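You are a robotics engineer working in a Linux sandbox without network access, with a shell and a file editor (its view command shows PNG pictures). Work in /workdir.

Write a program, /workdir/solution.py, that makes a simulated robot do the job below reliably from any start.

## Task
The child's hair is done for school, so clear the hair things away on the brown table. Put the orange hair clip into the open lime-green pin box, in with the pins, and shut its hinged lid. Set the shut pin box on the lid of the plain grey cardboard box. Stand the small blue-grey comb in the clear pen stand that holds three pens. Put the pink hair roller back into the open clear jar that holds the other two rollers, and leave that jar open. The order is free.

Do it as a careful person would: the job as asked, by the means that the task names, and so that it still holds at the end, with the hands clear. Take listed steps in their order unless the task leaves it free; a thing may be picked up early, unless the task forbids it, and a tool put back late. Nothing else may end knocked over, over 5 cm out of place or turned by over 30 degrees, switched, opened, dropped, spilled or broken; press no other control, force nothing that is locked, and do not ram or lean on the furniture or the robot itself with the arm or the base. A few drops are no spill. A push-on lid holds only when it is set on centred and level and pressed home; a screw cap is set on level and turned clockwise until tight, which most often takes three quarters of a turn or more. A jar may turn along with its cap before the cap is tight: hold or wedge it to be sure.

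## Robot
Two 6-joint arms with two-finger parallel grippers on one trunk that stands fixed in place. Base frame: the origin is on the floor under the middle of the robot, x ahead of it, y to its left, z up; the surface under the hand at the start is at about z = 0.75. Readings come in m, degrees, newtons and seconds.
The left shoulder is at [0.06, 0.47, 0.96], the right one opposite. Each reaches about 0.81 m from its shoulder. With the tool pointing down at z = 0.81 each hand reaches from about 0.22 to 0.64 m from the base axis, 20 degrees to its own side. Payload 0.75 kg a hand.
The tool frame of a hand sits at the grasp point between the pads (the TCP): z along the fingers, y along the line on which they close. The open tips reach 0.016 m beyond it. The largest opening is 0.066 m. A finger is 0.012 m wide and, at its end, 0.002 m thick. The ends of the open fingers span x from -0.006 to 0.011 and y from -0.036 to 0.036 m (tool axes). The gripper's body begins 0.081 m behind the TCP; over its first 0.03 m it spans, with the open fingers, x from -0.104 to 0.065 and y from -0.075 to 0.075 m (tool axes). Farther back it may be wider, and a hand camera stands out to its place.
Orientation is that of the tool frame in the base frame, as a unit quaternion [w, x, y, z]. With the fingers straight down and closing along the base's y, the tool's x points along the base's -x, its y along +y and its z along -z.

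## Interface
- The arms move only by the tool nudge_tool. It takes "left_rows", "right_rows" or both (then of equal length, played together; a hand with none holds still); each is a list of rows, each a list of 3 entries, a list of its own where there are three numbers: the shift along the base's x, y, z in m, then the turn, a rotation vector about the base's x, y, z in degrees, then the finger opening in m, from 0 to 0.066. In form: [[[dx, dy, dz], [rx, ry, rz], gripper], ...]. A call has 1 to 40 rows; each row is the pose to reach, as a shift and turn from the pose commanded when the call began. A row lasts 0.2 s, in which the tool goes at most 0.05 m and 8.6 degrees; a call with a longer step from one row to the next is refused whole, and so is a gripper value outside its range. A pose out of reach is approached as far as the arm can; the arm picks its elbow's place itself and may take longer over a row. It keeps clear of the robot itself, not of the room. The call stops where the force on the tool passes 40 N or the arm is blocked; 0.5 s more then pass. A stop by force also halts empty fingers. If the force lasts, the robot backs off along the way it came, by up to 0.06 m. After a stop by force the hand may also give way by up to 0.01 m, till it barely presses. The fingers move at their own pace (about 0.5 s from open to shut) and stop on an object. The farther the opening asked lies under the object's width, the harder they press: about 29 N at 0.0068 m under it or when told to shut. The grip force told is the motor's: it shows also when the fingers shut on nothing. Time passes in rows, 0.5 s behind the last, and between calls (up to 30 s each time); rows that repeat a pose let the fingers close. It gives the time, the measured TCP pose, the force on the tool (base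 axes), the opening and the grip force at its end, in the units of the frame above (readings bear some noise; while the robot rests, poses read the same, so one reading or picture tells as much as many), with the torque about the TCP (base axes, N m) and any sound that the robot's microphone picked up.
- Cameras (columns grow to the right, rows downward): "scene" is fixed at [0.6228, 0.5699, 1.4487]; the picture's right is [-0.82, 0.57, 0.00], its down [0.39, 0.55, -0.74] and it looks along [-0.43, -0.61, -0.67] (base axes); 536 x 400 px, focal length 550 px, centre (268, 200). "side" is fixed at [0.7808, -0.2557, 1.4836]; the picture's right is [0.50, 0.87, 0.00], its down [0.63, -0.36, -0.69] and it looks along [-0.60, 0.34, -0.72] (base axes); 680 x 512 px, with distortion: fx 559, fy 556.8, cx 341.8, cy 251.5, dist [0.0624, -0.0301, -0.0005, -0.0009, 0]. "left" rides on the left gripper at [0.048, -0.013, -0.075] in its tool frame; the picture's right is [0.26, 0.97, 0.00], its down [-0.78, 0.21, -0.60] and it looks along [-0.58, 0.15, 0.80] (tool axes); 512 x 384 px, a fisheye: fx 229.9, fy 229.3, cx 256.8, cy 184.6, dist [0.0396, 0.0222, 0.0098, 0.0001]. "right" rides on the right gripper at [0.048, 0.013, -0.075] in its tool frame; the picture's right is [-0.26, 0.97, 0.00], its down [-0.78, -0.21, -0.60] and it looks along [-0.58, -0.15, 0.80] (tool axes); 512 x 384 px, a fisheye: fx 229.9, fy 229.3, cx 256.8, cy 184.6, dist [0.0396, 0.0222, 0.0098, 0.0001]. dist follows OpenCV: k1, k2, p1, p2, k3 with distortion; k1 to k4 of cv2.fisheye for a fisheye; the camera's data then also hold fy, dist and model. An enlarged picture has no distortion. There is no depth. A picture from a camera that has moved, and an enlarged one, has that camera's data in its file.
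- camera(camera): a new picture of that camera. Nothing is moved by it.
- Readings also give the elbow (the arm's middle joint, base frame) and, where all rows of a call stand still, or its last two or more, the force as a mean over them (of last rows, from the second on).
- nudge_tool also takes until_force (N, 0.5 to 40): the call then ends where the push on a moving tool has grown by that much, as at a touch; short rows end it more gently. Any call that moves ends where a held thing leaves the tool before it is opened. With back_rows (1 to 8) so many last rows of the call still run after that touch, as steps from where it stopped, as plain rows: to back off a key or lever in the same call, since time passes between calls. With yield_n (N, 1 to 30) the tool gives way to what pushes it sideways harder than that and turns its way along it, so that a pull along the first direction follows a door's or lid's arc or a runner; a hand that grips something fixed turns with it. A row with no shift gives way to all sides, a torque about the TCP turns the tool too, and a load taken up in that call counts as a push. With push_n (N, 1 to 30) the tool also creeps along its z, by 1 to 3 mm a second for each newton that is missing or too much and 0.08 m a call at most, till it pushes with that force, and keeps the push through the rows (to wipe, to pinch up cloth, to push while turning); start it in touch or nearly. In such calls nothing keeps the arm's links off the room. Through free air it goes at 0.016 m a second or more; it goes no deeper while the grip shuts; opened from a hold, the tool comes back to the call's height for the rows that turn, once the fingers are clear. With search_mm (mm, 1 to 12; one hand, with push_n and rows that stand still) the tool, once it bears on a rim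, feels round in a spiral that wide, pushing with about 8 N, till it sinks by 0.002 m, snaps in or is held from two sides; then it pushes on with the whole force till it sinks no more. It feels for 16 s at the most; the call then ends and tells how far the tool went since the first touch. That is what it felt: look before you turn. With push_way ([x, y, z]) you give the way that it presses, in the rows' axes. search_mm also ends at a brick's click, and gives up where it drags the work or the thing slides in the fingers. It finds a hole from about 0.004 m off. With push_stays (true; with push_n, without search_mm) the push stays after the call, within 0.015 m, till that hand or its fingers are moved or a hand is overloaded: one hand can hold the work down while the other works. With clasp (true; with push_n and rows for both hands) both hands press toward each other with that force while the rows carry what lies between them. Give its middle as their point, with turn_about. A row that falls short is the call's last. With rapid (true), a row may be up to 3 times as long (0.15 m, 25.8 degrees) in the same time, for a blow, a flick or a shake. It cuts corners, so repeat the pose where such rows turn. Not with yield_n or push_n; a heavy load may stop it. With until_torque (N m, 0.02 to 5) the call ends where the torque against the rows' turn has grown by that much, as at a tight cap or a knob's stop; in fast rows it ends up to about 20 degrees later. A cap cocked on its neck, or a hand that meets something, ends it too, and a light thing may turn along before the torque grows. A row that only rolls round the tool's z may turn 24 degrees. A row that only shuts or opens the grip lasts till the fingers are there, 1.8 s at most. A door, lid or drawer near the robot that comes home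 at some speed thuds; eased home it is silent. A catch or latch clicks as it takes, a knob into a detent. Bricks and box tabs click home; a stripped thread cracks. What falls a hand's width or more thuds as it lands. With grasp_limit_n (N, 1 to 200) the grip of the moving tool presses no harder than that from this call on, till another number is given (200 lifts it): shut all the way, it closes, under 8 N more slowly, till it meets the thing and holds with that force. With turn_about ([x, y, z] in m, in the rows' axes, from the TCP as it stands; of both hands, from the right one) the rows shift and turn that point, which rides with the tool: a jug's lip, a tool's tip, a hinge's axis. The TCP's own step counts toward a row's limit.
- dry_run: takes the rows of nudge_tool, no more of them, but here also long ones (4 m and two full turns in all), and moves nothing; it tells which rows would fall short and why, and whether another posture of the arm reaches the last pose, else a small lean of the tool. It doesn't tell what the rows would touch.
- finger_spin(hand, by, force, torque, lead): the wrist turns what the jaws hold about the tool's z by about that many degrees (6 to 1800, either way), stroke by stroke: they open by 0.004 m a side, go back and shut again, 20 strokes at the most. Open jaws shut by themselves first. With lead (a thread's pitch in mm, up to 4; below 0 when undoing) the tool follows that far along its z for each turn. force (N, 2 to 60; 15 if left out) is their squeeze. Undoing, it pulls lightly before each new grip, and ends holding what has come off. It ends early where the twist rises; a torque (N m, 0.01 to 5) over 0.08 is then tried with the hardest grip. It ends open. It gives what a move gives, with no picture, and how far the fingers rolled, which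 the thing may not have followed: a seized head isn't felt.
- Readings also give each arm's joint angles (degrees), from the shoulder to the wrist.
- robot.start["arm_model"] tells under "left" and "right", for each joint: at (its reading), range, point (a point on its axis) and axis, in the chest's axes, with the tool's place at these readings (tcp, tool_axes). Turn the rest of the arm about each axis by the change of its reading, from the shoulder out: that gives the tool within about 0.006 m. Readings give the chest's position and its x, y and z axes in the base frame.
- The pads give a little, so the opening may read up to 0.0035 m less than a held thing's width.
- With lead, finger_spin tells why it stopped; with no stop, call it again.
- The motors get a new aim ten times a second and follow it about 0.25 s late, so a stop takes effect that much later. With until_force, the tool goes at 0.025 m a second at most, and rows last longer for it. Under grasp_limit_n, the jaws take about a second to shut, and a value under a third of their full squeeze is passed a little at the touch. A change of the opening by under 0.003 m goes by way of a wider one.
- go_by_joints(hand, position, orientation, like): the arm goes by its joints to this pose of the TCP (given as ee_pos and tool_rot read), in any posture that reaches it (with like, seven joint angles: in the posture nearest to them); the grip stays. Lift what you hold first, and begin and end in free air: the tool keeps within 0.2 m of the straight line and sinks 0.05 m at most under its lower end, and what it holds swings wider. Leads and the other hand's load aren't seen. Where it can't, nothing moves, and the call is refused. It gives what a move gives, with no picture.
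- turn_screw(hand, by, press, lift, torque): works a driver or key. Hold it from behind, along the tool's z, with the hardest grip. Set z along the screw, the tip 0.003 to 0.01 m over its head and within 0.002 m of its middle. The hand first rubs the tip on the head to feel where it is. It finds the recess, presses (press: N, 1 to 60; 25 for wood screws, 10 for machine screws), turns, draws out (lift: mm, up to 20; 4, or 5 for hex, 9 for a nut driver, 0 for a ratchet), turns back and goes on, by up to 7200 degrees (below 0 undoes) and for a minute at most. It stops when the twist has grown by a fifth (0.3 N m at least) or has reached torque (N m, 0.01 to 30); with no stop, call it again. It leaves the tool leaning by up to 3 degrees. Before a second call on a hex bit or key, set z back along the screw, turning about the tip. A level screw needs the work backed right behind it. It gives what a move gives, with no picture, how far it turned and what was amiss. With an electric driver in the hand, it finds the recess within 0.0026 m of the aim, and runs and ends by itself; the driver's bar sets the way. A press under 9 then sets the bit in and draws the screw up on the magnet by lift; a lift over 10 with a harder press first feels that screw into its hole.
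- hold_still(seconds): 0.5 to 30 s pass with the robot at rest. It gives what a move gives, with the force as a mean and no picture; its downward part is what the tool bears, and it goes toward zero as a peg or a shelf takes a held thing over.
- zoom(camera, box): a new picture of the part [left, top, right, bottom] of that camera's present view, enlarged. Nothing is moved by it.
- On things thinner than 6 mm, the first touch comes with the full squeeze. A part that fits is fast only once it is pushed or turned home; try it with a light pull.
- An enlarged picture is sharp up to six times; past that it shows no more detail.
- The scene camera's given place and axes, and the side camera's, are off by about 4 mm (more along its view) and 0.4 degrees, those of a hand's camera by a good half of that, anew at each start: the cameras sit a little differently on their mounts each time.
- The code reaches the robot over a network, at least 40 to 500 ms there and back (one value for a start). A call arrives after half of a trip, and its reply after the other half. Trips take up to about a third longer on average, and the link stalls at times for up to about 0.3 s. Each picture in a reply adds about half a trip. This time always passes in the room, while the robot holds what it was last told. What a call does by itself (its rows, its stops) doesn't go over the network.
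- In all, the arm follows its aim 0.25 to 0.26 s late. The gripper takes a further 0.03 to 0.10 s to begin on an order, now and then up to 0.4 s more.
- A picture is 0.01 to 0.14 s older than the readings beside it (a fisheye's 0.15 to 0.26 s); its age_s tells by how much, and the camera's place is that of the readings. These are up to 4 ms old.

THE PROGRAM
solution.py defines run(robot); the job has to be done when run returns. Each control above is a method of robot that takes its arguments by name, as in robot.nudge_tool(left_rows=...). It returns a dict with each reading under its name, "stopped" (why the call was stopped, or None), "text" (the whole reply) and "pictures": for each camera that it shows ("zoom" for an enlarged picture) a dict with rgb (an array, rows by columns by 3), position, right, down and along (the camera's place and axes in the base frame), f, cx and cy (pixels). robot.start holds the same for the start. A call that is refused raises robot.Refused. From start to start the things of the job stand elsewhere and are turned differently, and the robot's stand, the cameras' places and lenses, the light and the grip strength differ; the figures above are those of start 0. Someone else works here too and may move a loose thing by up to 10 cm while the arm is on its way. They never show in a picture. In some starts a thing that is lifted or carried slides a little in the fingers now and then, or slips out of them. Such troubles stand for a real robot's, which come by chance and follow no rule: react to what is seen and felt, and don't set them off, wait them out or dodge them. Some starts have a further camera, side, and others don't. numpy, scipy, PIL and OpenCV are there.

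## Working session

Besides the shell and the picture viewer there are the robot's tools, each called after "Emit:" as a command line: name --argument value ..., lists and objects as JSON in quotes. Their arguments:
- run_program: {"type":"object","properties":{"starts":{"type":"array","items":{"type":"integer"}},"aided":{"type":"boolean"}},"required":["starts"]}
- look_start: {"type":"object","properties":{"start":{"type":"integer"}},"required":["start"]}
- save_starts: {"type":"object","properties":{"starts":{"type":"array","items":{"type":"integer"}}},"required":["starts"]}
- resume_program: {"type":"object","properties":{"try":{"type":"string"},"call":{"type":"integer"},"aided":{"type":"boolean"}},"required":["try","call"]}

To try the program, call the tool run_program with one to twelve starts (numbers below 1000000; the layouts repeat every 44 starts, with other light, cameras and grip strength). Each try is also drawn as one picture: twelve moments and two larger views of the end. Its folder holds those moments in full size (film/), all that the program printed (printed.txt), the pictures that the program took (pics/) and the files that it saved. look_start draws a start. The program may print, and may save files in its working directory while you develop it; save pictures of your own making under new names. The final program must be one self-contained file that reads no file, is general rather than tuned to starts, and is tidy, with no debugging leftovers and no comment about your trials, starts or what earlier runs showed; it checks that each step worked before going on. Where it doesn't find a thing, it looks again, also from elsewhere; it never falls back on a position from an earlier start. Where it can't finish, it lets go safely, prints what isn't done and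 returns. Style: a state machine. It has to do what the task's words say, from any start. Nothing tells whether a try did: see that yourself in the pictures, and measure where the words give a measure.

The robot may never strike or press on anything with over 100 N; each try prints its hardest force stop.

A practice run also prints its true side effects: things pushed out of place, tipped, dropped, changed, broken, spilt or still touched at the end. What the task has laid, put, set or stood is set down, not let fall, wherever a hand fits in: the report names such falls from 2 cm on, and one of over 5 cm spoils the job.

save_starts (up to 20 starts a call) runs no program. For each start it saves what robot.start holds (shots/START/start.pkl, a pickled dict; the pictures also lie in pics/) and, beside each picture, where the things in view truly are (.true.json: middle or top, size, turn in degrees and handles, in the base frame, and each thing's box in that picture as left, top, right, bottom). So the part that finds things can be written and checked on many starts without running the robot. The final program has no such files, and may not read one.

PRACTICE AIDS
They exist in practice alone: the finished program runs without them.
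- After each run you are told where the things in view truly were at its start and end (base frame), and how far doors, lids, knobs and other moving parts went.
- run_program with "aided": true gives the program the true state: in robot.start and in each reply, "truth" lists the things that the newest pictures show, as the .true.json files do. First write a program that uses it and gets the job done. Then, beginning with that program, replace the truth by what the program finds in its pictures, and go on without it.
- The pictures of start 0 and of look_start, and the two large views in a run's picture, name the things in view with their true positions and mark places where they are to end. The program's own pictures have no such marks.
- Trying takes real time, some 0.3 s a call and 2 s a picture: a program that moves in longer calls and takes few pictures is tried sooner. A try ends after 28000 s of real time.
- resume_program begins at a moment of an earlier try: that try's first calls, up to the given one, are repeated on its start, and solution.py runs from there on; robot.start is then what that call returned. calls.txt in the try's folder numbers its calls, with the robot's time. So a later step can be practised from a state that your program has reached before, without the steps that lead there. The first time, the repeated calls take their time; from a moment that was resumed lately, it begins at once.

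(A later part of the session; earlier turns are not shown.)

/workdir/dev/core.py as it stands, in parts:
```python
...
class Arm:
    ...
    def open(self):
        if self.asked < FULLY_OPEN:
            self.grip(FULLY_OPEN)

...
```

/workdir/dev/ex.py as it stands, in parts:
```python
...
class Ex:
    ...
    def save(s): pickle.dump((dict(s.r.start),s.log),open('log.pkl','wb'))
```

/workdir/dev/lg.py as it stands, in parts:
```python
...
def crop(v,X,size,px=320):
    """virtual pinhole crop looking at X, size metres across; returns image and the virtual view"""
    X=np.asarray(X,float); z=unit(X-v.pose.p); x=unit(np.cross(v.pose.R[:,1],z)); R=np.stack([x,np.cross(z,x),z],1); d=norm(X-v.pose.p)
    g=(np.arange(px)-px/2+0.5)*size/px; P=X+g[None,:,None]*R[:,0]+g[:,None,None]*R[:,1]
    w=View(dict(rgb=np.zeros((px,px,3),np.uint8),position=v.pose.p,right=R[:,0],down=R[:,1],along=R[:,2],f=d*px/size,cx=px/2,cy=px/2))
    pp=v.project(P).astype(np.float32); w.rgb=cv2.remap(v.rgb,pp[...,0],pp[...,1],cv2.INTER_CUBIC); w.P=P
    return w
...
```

```bash
cd /workdir; sed -n 1,330p src/30_arm.py
```

```text
# ---------------------------------------------------------------- arms

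# A hand's frame has the tool's axes and its origin midway between the fingertips.
TIPS = Pose([0.003, 0, 0.016])
FULLY_OPEN, FIRST_TOUCH, SQUEEZE = 0.066, 2, 20
# An upward force, and a lag behind its aim, that are more than the joints' friction gives a sinking hand.
BEARING, HELD_BACK = 9, 0.014

# A finger by distance from its tip: half its width, and its inner and outer face beyond half the opening.
FINGER = np.array([[0.0, 0.0052, 0.0, 0.0023], [0.01, 0.0083, 0.0007, 0.007], [0.03, 0.0145, 0.002, 0.0165],
                   [0.05, 0.0205, 0.003, 0.025], [0.062, 0.026, 0.003, 0.027], [0.1, 0.026, 0.003, 0.027]])
TIP_OUTLINE = np.array([[0.0109, 0.0166, -0.03], [0.0052, 0.0023, 0], [0.0052, 0, 0], [-0.0045, 0, 0],
                        [-0.0147, 0.0027, -0.03]])

# How an arm's errors wander while a joint turns by 15 degrees.
DRIFT = np.diag(np.r_[[0.12 * RAD] * 6, [0.0004] * 3, np.zeros(11)] ** 2)

# In an arm with a straighter elbow than this, friction alone reads as a large force while shoulder and elbow turn
# against each other.
STRETCHED = 48 * RAD


def bent(q, least):
    """Joint positions drawn in towards the shoulder until the elbow is bent by at least so much."""
    return q + np.maximum(least - q[..., 2:3], 0) * [0, -0.43, 1, 0, -0.57, 0]


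def unstretched(path):
    """The path, continued until the arm is no longer stretched: up by the shoulder, then down by the elbow."""
    last, lack = path[-1], STRETCHED - path[-1, 2]
    if lack <= 0:
        return path
    lifted = last + [0, -0.43 * lack - 0.01, -0.005, 0, 0.43 * lack, 0]
    return np.vstack([path, np.linspace(last, lifted, 5)[1:], np.linspace(lifted, bent(last, STRETCHED), 6)[1:]])


def strain(q):
    """The cost of a stretched arm."""
    return 3 * np.clip((STRETCHED + 8 * RAD - q[..., 2]) / (20 * RAD), 0, None) ** 2


class Arm:
    """One arm: its kinematics, what its joints' friction does, and how far its readings are off."""

    def __init__(self, robot, name):
        self.robot, self.name = robot, name
        model = robot.start["arm_model"][name]
        point = np.array(model["point"])
        self.shoulder = point[1] + robot.start["chest position"]
        upper = point[3] - point[1]
        self.lengths = norm(upper), norm(point[5] - point[3]), norm(np.array(model["tcp"]) - point[5])
        self.crook = np.arctan2(norm(upper[:2]), upper[2]) - model["at"][1] * RAD
        low, high = np.array(model["range"])[[0, 1, 3, 4, 5, 6]].T
        self.low = np.maximum(low + 4, [-180, -180, 29, -180, 12, -180]) * RAD
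        self.high = (high - [4, 2.5, 25, 4, 4, 4]) * RAD
        self.clicked = False
        self.read(robot.start)
        self.asked = min(self.opening, FULLY_OPEN)
        self.mount = (self.reading @ TIPS).inv() @ View(robot.start["pictures"][name]).pose

        # Friction: a joint's aim leads it the way it last moved, and must cross a dead band to turn it round.
        self.band = np.array([0.13, 1.3, 0.38, 0.13, 0.2, 0.15]) * RAD
        self._assume_rest(np.array([0, 0.6, 0, 0, 0, 0]))

        # Joint offsets (6), the map's frame against the base (6), the camera's mount (6), sag (2).
        self.errors = np.zeros(20)
        self.error_cov = np.diag(np.r_[[3 * RAD] * 6, [0.006] * 3, [0.4 * RAD] * 3,
                                       [0.0025] * 3, [0.25 * RAD] * 3, [1.5 * RAD] * 2] ** 2)
        tcp = self._slopes(lambda e: self.true_pose(self.q, e))[:3] * (np.arange(20) < 6)
        self.errors, self.error_cov = kalman(self.errors, self.error_cov, tcp, np.zeros(3), 0.006 ** 2 * np.eye(3))
        self.first_guess = self.errors, self.error_cov

    def read(self, reply):
        w, x, y, z = reply[self.name + "_tool_rot"]
        self.reading = Pose(reply[self.name + "_ee_pos"], Rotation.from_quat([x, y, z, w]).as_matrix())
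        self.q = self.inverse(self.reading)
        self.opening, self.squeeze = reply[self.name + "_opening"], reply[self.name + "_grip_force"]
        self.push = reply[self.name + "_wrist_force"][2]
        self.clicked = self.clicked or "click" in str(reply.get("heard"))

    # Kinematics of the TCP, in the robot's own frame.

    def _links(self, q):
        swing = turn(2, q[..., 0])
        upper, fore = swing @ turn(1, q[..., 1] + self.crook), swing @ turn(1, q[..., 1] + q[..., 2])
        return upper, fore, fore @ turn(2, q[..., 3]) @ turn(1, q[..., 4]) @ turn(2, q[..., 5])

    def forward(self, q):
        links = self._links(q)
        return Pose(self.shoulder + sum(n * M[..., 2] for n, M in zip(self.lengths, links)), links[2])

    def skeleton(self, q):
        """Shoulder, elbow, wrist and TCP."""
        steps = [n * M[..., 2] for n, M in zip(self.lengths, self._links(q))]
        return self.shoulder + np.cumsum(np.stack([0 * steps[0]] + steps, -2), -2)

    def inverse(self, pose):
        a, b, c = self.lengths
        wrist = pose.p - c * pose.R[..., 2] - self.shoulder
        bend = np.arccos(np.clip((norm(wrist) ** 2 - a * a - b * b) / (2 * a * b), -1, 1))
        lean = np.arctan2(norm(wrist[..., :2]), wrist[..., 2]) - np.arctan2(b * np.sin(bend), a + b * np.cos(bend))
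        swing = np.arctan2(wrist[..., 1], wrist[..., 0])
        W = (turn(2, swing) @ turn(1, lean + bend)).swapaxes(-1, -2) @ pose.R
        return np.stack([swing, lean - self.crook, bend + self.crook, np.arctan2(W[..., 1, 2], W[..., 0, 2]),
                         np.arccos(np.clip(W[..., 2, 2], -1, 1)), np.arctan2(W[..., 2, 1], -W[..., 2, 0])], -1)

    def slack(self, q):
        """How far the joints are from their limits, a straight elbow and a straight wrist; below 0 is out."""
        return np.minimum(q - self.low, self.high - q).min(-1)

    # The hand's true pose, in the map's frame.

    def _load(self, q):
        """Gravity's pull on each joint, about 1 in a middling posture."""
        upper, fore = np.sin(q[..., 1] + self.crook), np.sin(q[..., 1] + q[..., 2])
        return np.stack(np.broadcast_arrays(0, upper + 0.6 * fore, fore, 0, 0, 0), -1)

    def _offsets(self, q, errors):
        return errors[:6] + (self._load(q) - 1) * np.r_[0, errors[18:], 0, 0, 0]

    @staticmethod
    def _map_frame(errors):
        middle = Pose([0.45, 0, TABLE])
        return middle.nudged(errors[6:12]) @ middle.inv()

    def true_pose(self, q, errors=None):
        errors = self.errors if errors is None else errors
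        return self._map_frame(errors) @ self.forward(q + self._offsets(q, errors)) @ TIPS

    def joints_for(self, pose):
        q = self.inverse(self._map_frame(self.errors).inv() @ pose @ TIPS.inv())
        return q - self._offsets(q, self.errors)

    def raised(self, q, rise, slant=0):
        """Joint positions on the hand's way up, at first on a slant, as nearly as the joints allow."""
        heights = np.linspace(0, rise, 2 + int(rise / 0.014))[:, None]
        path = self.joints_for(self.true_pose(q).shifted(heights * UP + np.minimum(heights, 0.05) * slant))
        path = bent(np.where(np.abs(path - q).max(0) < 1.2, path, q), min(q[2] - 0.5 * RAD, STRETCHED))
        return np.clip(path, np.minimum(self.low, q), np.maximum(self.high, q))

    @property
    def pose(self):
        return self.true_pose(self.q)

    def lens_pose(self, errors=None):
        """The camera's pose in the hand's frame."""
        return self.mount.nudged((self.errors if errors is None else errors)[12:18])

    def camera(self, q, errors=None):
        return self.true_pose(q, errors) @ self.lens_pose(errors)

    def _slopes(self, pose_of):
        here = pose_of(self.errors)
        return np.array([here.step_to(pose_of(self.errors + e)) for e in 1e-5 * np.eye(20)]).T / 1e-5

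    def hide_in(self, view):
        """Marks what this arm covers in a fixed camera's picture."""
        joints, cube = self.skeleton(self.q), grid(*[[-1, 1]] * 3)
        for a, b in zip(joints[:2], joints[1:]):
            view.hide(np.vstack([a + 0.05 * cube, b + 0.05 * cube]))
        view.hide(self.pose.apply(np.vstack([cube * [0.085, 0.075, 0.05] + [-0.03, 0, -0.15],
                                             cube * [0.015, 0.045, 0.005], cube * 0.04 + [0, 0, -0.22]])))

    def hide_fingers(self, view):
        """Marks what the fingers and their rail cover in this hand's own picture."""
        own = view.at(self.lens_pose())
        back, half, inner, outer = np.array([np.interp(np.arange(0, 0.1, 0.005), FINGER[:, 0], c) for c in FINGER.T])
        for side in (-1, 1):
            own.hide(np.vstack([np.stack([s * (x + 0.0004), side * (self.opening / 2 + y), 0.0004 - back], -1)
                                for s in (-1, 1) for x, y in ((half, inner), (0.003 + 0.55 * half, outer))]))
        rows, columns = np.indices(view.hidden.shape)
        view.hidden[(rows > 0.8 * len(rows)) | (np.hypot(columns - view.c[0], rows - view.c[1]) > 1.1 * view.f[0])] = 1

    def find_fingertips(self, views):
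        """Learns how the camera sits on its mount from the outline of the fully open fingers."""
        red, _, blue = np.mean([v.rgb for v in views], 0, dtype=np.float32).transpose(2, 0, 1)
        backdrop = blur(np.minimum(red + 1.5 * np.abs(red - blue), 190), 0.7)
        own, shift = views[0].at(self.lens_pose()), np.zeros(3)
        for span, count in ((0.007, 19), (0.001, 7), (0.0003, 7)):
            shifts = shift + grid(*[np.linspace(-span, span, count)] * 3)
            contrast = 0
            for side, (start, points) in itertools.product((1, -1), ((0, 16), (2, 6), (3, 16))):
                ends = (TIP_OUTLINE[start:start + 2] + [0, FULLY_OPEN / 2, 0]) * [1, side, 1]
                px = np.float32(own.project(np.linspace(*ends, points + 2)[1:-1] - shifts[:, None]))
                out = np.float32(side * unit(px[:, -1:] - px[:, :1])[..., ::-1] * [-1, 1])
                outside, inside = (cv2.remap(backdrop, px + s * out, None, cv2.INTER_LINEAR) for s in (1, -1))
                contrast = contrast + (outside - inside).sum(1)
            shift = shifts[contrast.argmax()]
        H = self._slopes(lambda e: self.lens_pose(e).inv())[:3]
        self.errors, self.error_cov = kalman(self.errors, self.error_cov, H, -shift @ own.pose.R,
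                                             0.0004 ** 2 * np.eye(3))

    def _camera_slopes(self, q):
        return self._slopes(lambda e: self.camera(q, e))

    def unlearn(self, views):
        """Forgets all but the mount; gives where these pictures' cameras are then expected, with slopes and noise."""
        learnt = self.errors
        poses, slopes = [self.camera(v.q) for v in views], [self._camera_slopes(v.q) for v in views]
        self.errors, self.error_cov = self.first_guess
        self.find_fingertips(views)
        return ([pose.nudged(H @ (self.errors - learnt)) for pose, H in zip(poses, slopes)], np.vstack(slopes),
                block_diag(*[2 * H @ DRIFT @ H.T + pose_spread(0.0005, 0.06) for H in slopes]))

    def is_plausible(self):
        guess, spread = self.first_guess
        return (np.abs(self.errors - guess) < 5 * np.sqrt(np.diag(spread))).all()

    def locate(self, view, table):
        """Finds the true pose of this hand's picture on the map and learns the arm's errors from it."""
        self.reading = view.pose @ (TIPS @ self.mount).inv()
        view.q = self.q = self.inverse(self.reading)
        self.hide_fingers(view)
        H, before = self._camera_slopes(self.q), self.errors
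        found = table.locate(view.at(self.camera(self.q)), H @ self.error_cov @ H.T)
        if found:
            for _ in range(2):
                H = self._camera_slopes(self.q)
                miss = self.camera(self.q).step_to(found[0]) + H @ (self.errors - before)
                self.errors, cov = kalman(before, self.error_cov, H, miss, found[1] + pose_spread(0.0002, 0.06))
            self.error_cov = cov
        view.pose = self.camera(self.q)
        return found is not None

    # Moving.

    def _without_droop(self, q):
        return q - self._load(q) * np.array([0, 1.2, 0.4, 0, 0, 0]) * RAD

    def _assume_rest(self, way):
        self.way, self.lead = way, way * self.band
        self.aim = self.forward(self._without_droop(self.q) + self.lead)

    def _send(self, aims, **options):
        """Plays the joints' aims as rows, in as many calls as that takes; gives why it stopped, if it did."""
        poses = self.forward(np.array(aims))
        index = 0
        while index < len(poses):
            rows, last = [], np.zeros(6)
            while index < len(poses) and len(rows) < 36 and norm(last[3:]) < 110 * RAD:
                step = self.aim.step_to(poses[index])
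                parts = int(max(norm(step[:3] - last[:3]) / 0.048, norm(step[3:] - last[3:]) / (8.2 * RAD))) + 1
                rows += list(np.linspace(last, step, parts + 1)[1:])
                last, index = step, index + 1
            rows = [[r[:3].tolist(), (r[3:] / RAD).tolist(), self.asked] for r in rows]
            reply = self.robot.nudge_tool(**{self.name + "_rows": rows}, **options)
            self.read(reply)
            self.aim = poses[index - 1]
            if reply["stopped"]:
                return reply["stopped"]
        return None

    def follow(self, path, touching=False, retries=4):
        """Runs through joint positions, with the aims leading by as much as friction holds the joints back."""
        start = self.q
        way, last, aims = self.way, start, []
        for q in path:
            moves = np.abs(q - last) > 0.05 * RAD
            way, last = np.where(moves, np.sign(q - last), way), np.where(moves, q, last)
            aims.append(self._without_droop(q) + self.lead + (way - self.way) * self.band)
        stopped = self._send(aims)
        travel = np.minimum(np.abs(self.q - start) / (15 * RAD), 3)
        self.error_cov = self.error_cov + DRIFT * np.r_[travel, [travel.max()] * 14]
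        if stopped:
            self._assume_rest(np.zeros(6))
            if "force" in stopped and self.q[2] < STRETCHED + 4 * RAD and retries and not touching:
                return self.follow(path[norm(path - self.q).argmin():], retries=retries - 1)
            raise Trouble(f"the {self.name} arm stopped: {stopped}")
        self.way, self.lead = way, aims[-1] - self._without_droop(path[-1] if touching else self.q)

    def line_to(self, goal, speed=0.012):
        """The joint positions along a straight line; speed is in metres a row."""
        step = self.pose.step_to(goal)
        count = int(max(norm(step[:3]) / speed, norm(step[3:]) / (5 * RAD))) + 1
        return self.joints_for(self.pose.nudged(np.linspace(0, 1, count + 1)[1:, None] * step))

    def move(self, goal, speed=0.012, within=None, touching=False):
        """Goes straight to the goal; with within, corrects until it is that near, height counting half."""
        path = self.line_to(goal, speed)
        if self.slack(path).min() < min(-2 * RAD, self.slack(self.q) - RAD):
            raise Trouble(f"the {self.name} arm can't reach along that line")
        self.follow(path, touching)
        for _ in range(4 if within else 0):
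            if norm((goal.p - self.pose.p) * [1, 1, 0.5]) < within:
                break
            self.follow(self.line_to(goal, 0.002))

    def grip(self, opening, force=SQUEEZE):
        """Sets the fingers and waits for them; gives the opening that they reach."""
        self.asked = float(np.clip(opening, 0, FULLY_OPEN))
        rows = [[[0, 0, 0], [0, 0, 0], self.asked]] * 3
        for _ in range(2):
            reply = self.robot.nudge_tool(**{self.name + "_rows": rows}, grasp_limit_n=force)
            self.read(reply)
            if not reply["stopped"]:
                break
            self._assume_rest(np.zeros(6))
        return self.opening

    def open(self):
        if self.asked < FULLY_OPEN:
            self.grip(FULLY_OPEN)

    def take(self):
        """Closes gently and then firmly, waiting longer if the squeeze is slow to come; gives the opening."""
        self.grip(0, FIRST_TOUCH)
        self.grip(0)
        return self.opening if self.squeeze > 0.7 * SQUEEZE else self.grip(0)

    def release(self, opening, way_out):
        """Opens the fingers; where they jam in a holder, and so would lift it, they come out a little first."""
        self.grip(opening)
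        for _ in range(3):
            if self.opening < self.asked - 0.0006:
                self.grip(self.opening - 0.0025)
                self.move(self.pose.shifted(0.004 * way_out), 0.002)
                self.grip(opening)

    def ease(self):
        """Stops pressing, without leaving what the hand bears on."""
        self.move(self.pose, touching=True)

    def touch_down(self, start, farthest):
        """Sinks from the start in short moves until the hand or its load bears on something; tells whether it does."""
        bearing = max(self.push + 2.5, BEARING)
        for depth in np.arange(0.0025, farthest, 0.0025):
            self.move(start.shifted(-depth * UP), touching=True)
            if self.push > bearing or self.pose.p[2] > start.p[2] - depth + HELD_BACK:
                return True
        return False
```

```bash
cd /workdir/runs/080_start2014/pics; python3 - <<'E'
from PIL import Image, ImageDraw
names='165_left 170_right 186_left 190_right 195_right 204_right 207_right 210_right 223_right 226_right 232_left 236_left 246_left 248_left 251_left 255_left'.split()[3:15]
W=Image.new('RGB',(4*340,3*270))
for k,n in enumerate(names):
    im=Image.open(n+'.png').convert('RGB').crop((136,110,376,300)).resize((340,270),Image.LANCZOS)
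    ImageDraw.Draw(im).text((4,4),n,fill=(255,255,0)); W.paste(im,(340*(k%4),270*(k//4)))
W.save('/workdir/v/m2014.png')
E
```

```text
(no output)
```

View /workdir/v/m2014.png

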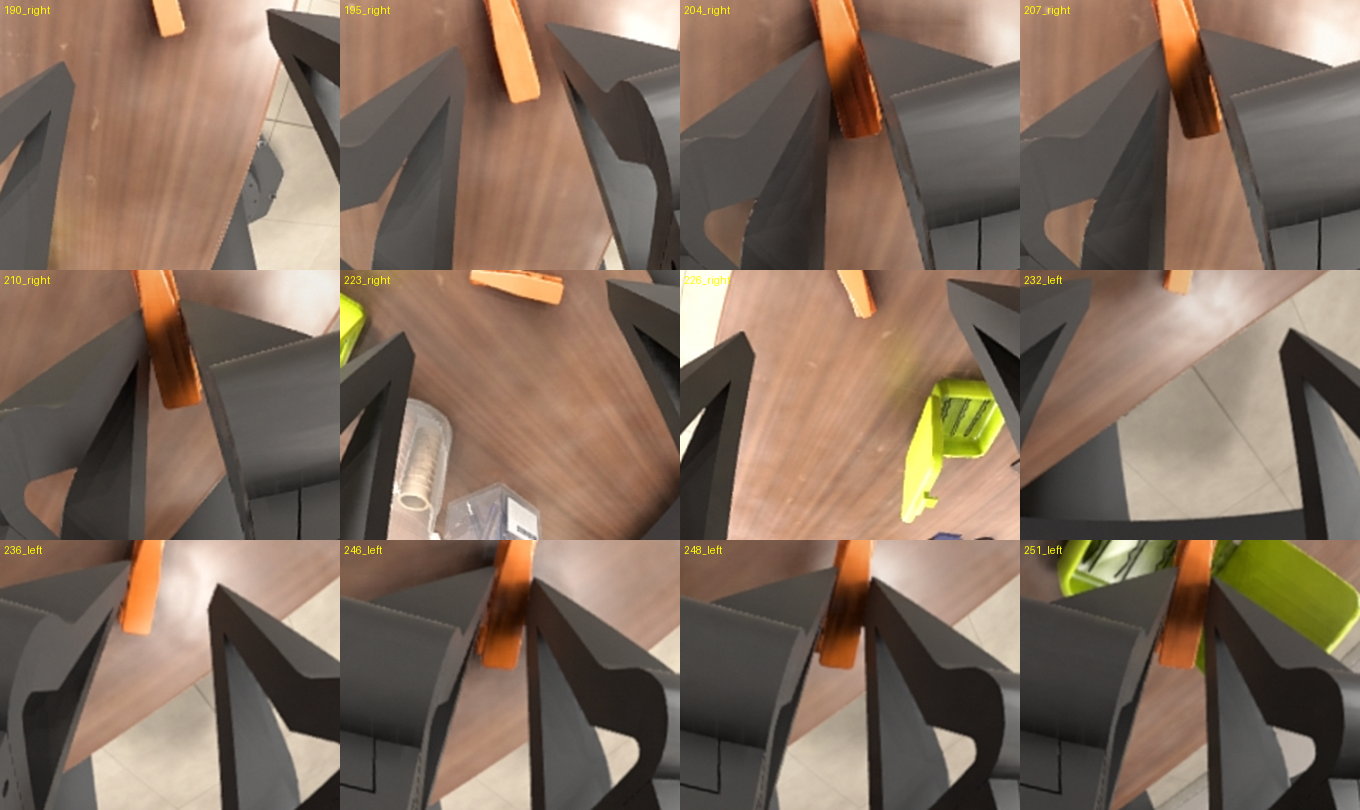

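```bash
cd /workdir/runs/080_start2014/pics; python3 - <<'E'
from PIL import Image, ImageDraw
names='251_left 255_left 258_left 260_left 262_left 264_left 310_left 313_left 337_left'.split()
W=Image.new('RGB',(3*420,3*330))
for k,n in enumerate(names):
    im=Image.open(n+'.png').convert('RGB').crop((106,20,406,256)).resize((420,330),Image.LANCZOS)
    ImageDraw.Draw(im).text((4,4),n,fill=(255,255,0)); W.paste(im,(420*(k%3),330*(k//3)))
W.save('/workdir/v/m2014b.png')
E
sed -n 1,393p /workdir/src/60_plan.py | grep -n "def " 
```

```text
30:def cost_of(plan):
34:def hand_gap(hands, opening, points):
57:def gap_cost(gap):
61:def lowering_cost(hands, rises, openings, points):
73:def reach_cost(arm, hands, rises=RISE):
81:def pinches(spots, pitches, rolls=(0,)):
90:def grasps_of(name, seen):
94:    def spot(x, y, z, heading=0.0):
134:def picking_costs(arm, grasps, pose, points):
143:def placing_costs(arm, grasps, places, points, wanted=True):
153:def room(poses, body, points, way=UP):
160:def varied(poses, costs, rises, play, turns=Pose()[None]):
166:def about(middle, *rotations):
176:def places_in_jar(jar, points):
188:def places_in_stand(stand, points):
208:def places_in_box(box, clip, points):
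217:def places_on_grey_box(grey_box):
222:def sway_cost(arm, start, end, grasp):
228:def best_plan(arms, grasps, pose, places, pick_points, place_points, spills):
246:def cost_by_pose(arms, hands, costs, poses):
256:def lid_sweep(angle):
262:def plan_shutting(arms, box, points):
280:def plan_dragging(arms, name, seen, shifts, points):
299:def vantage(arm, target, distance, heading, points):
310:def clearance(hands, opening, load, points):
318:def route(arm, goal, load, points, pace):
320:    def gaps(path):
323:    def leeway(q, slant):
344:def cheapest_chain(pairs, weights, first, last):
353:def rounded(arm, corners):
362:def low_route(arm, goal, load, points, table):
367:    def gaps_at(q):
```

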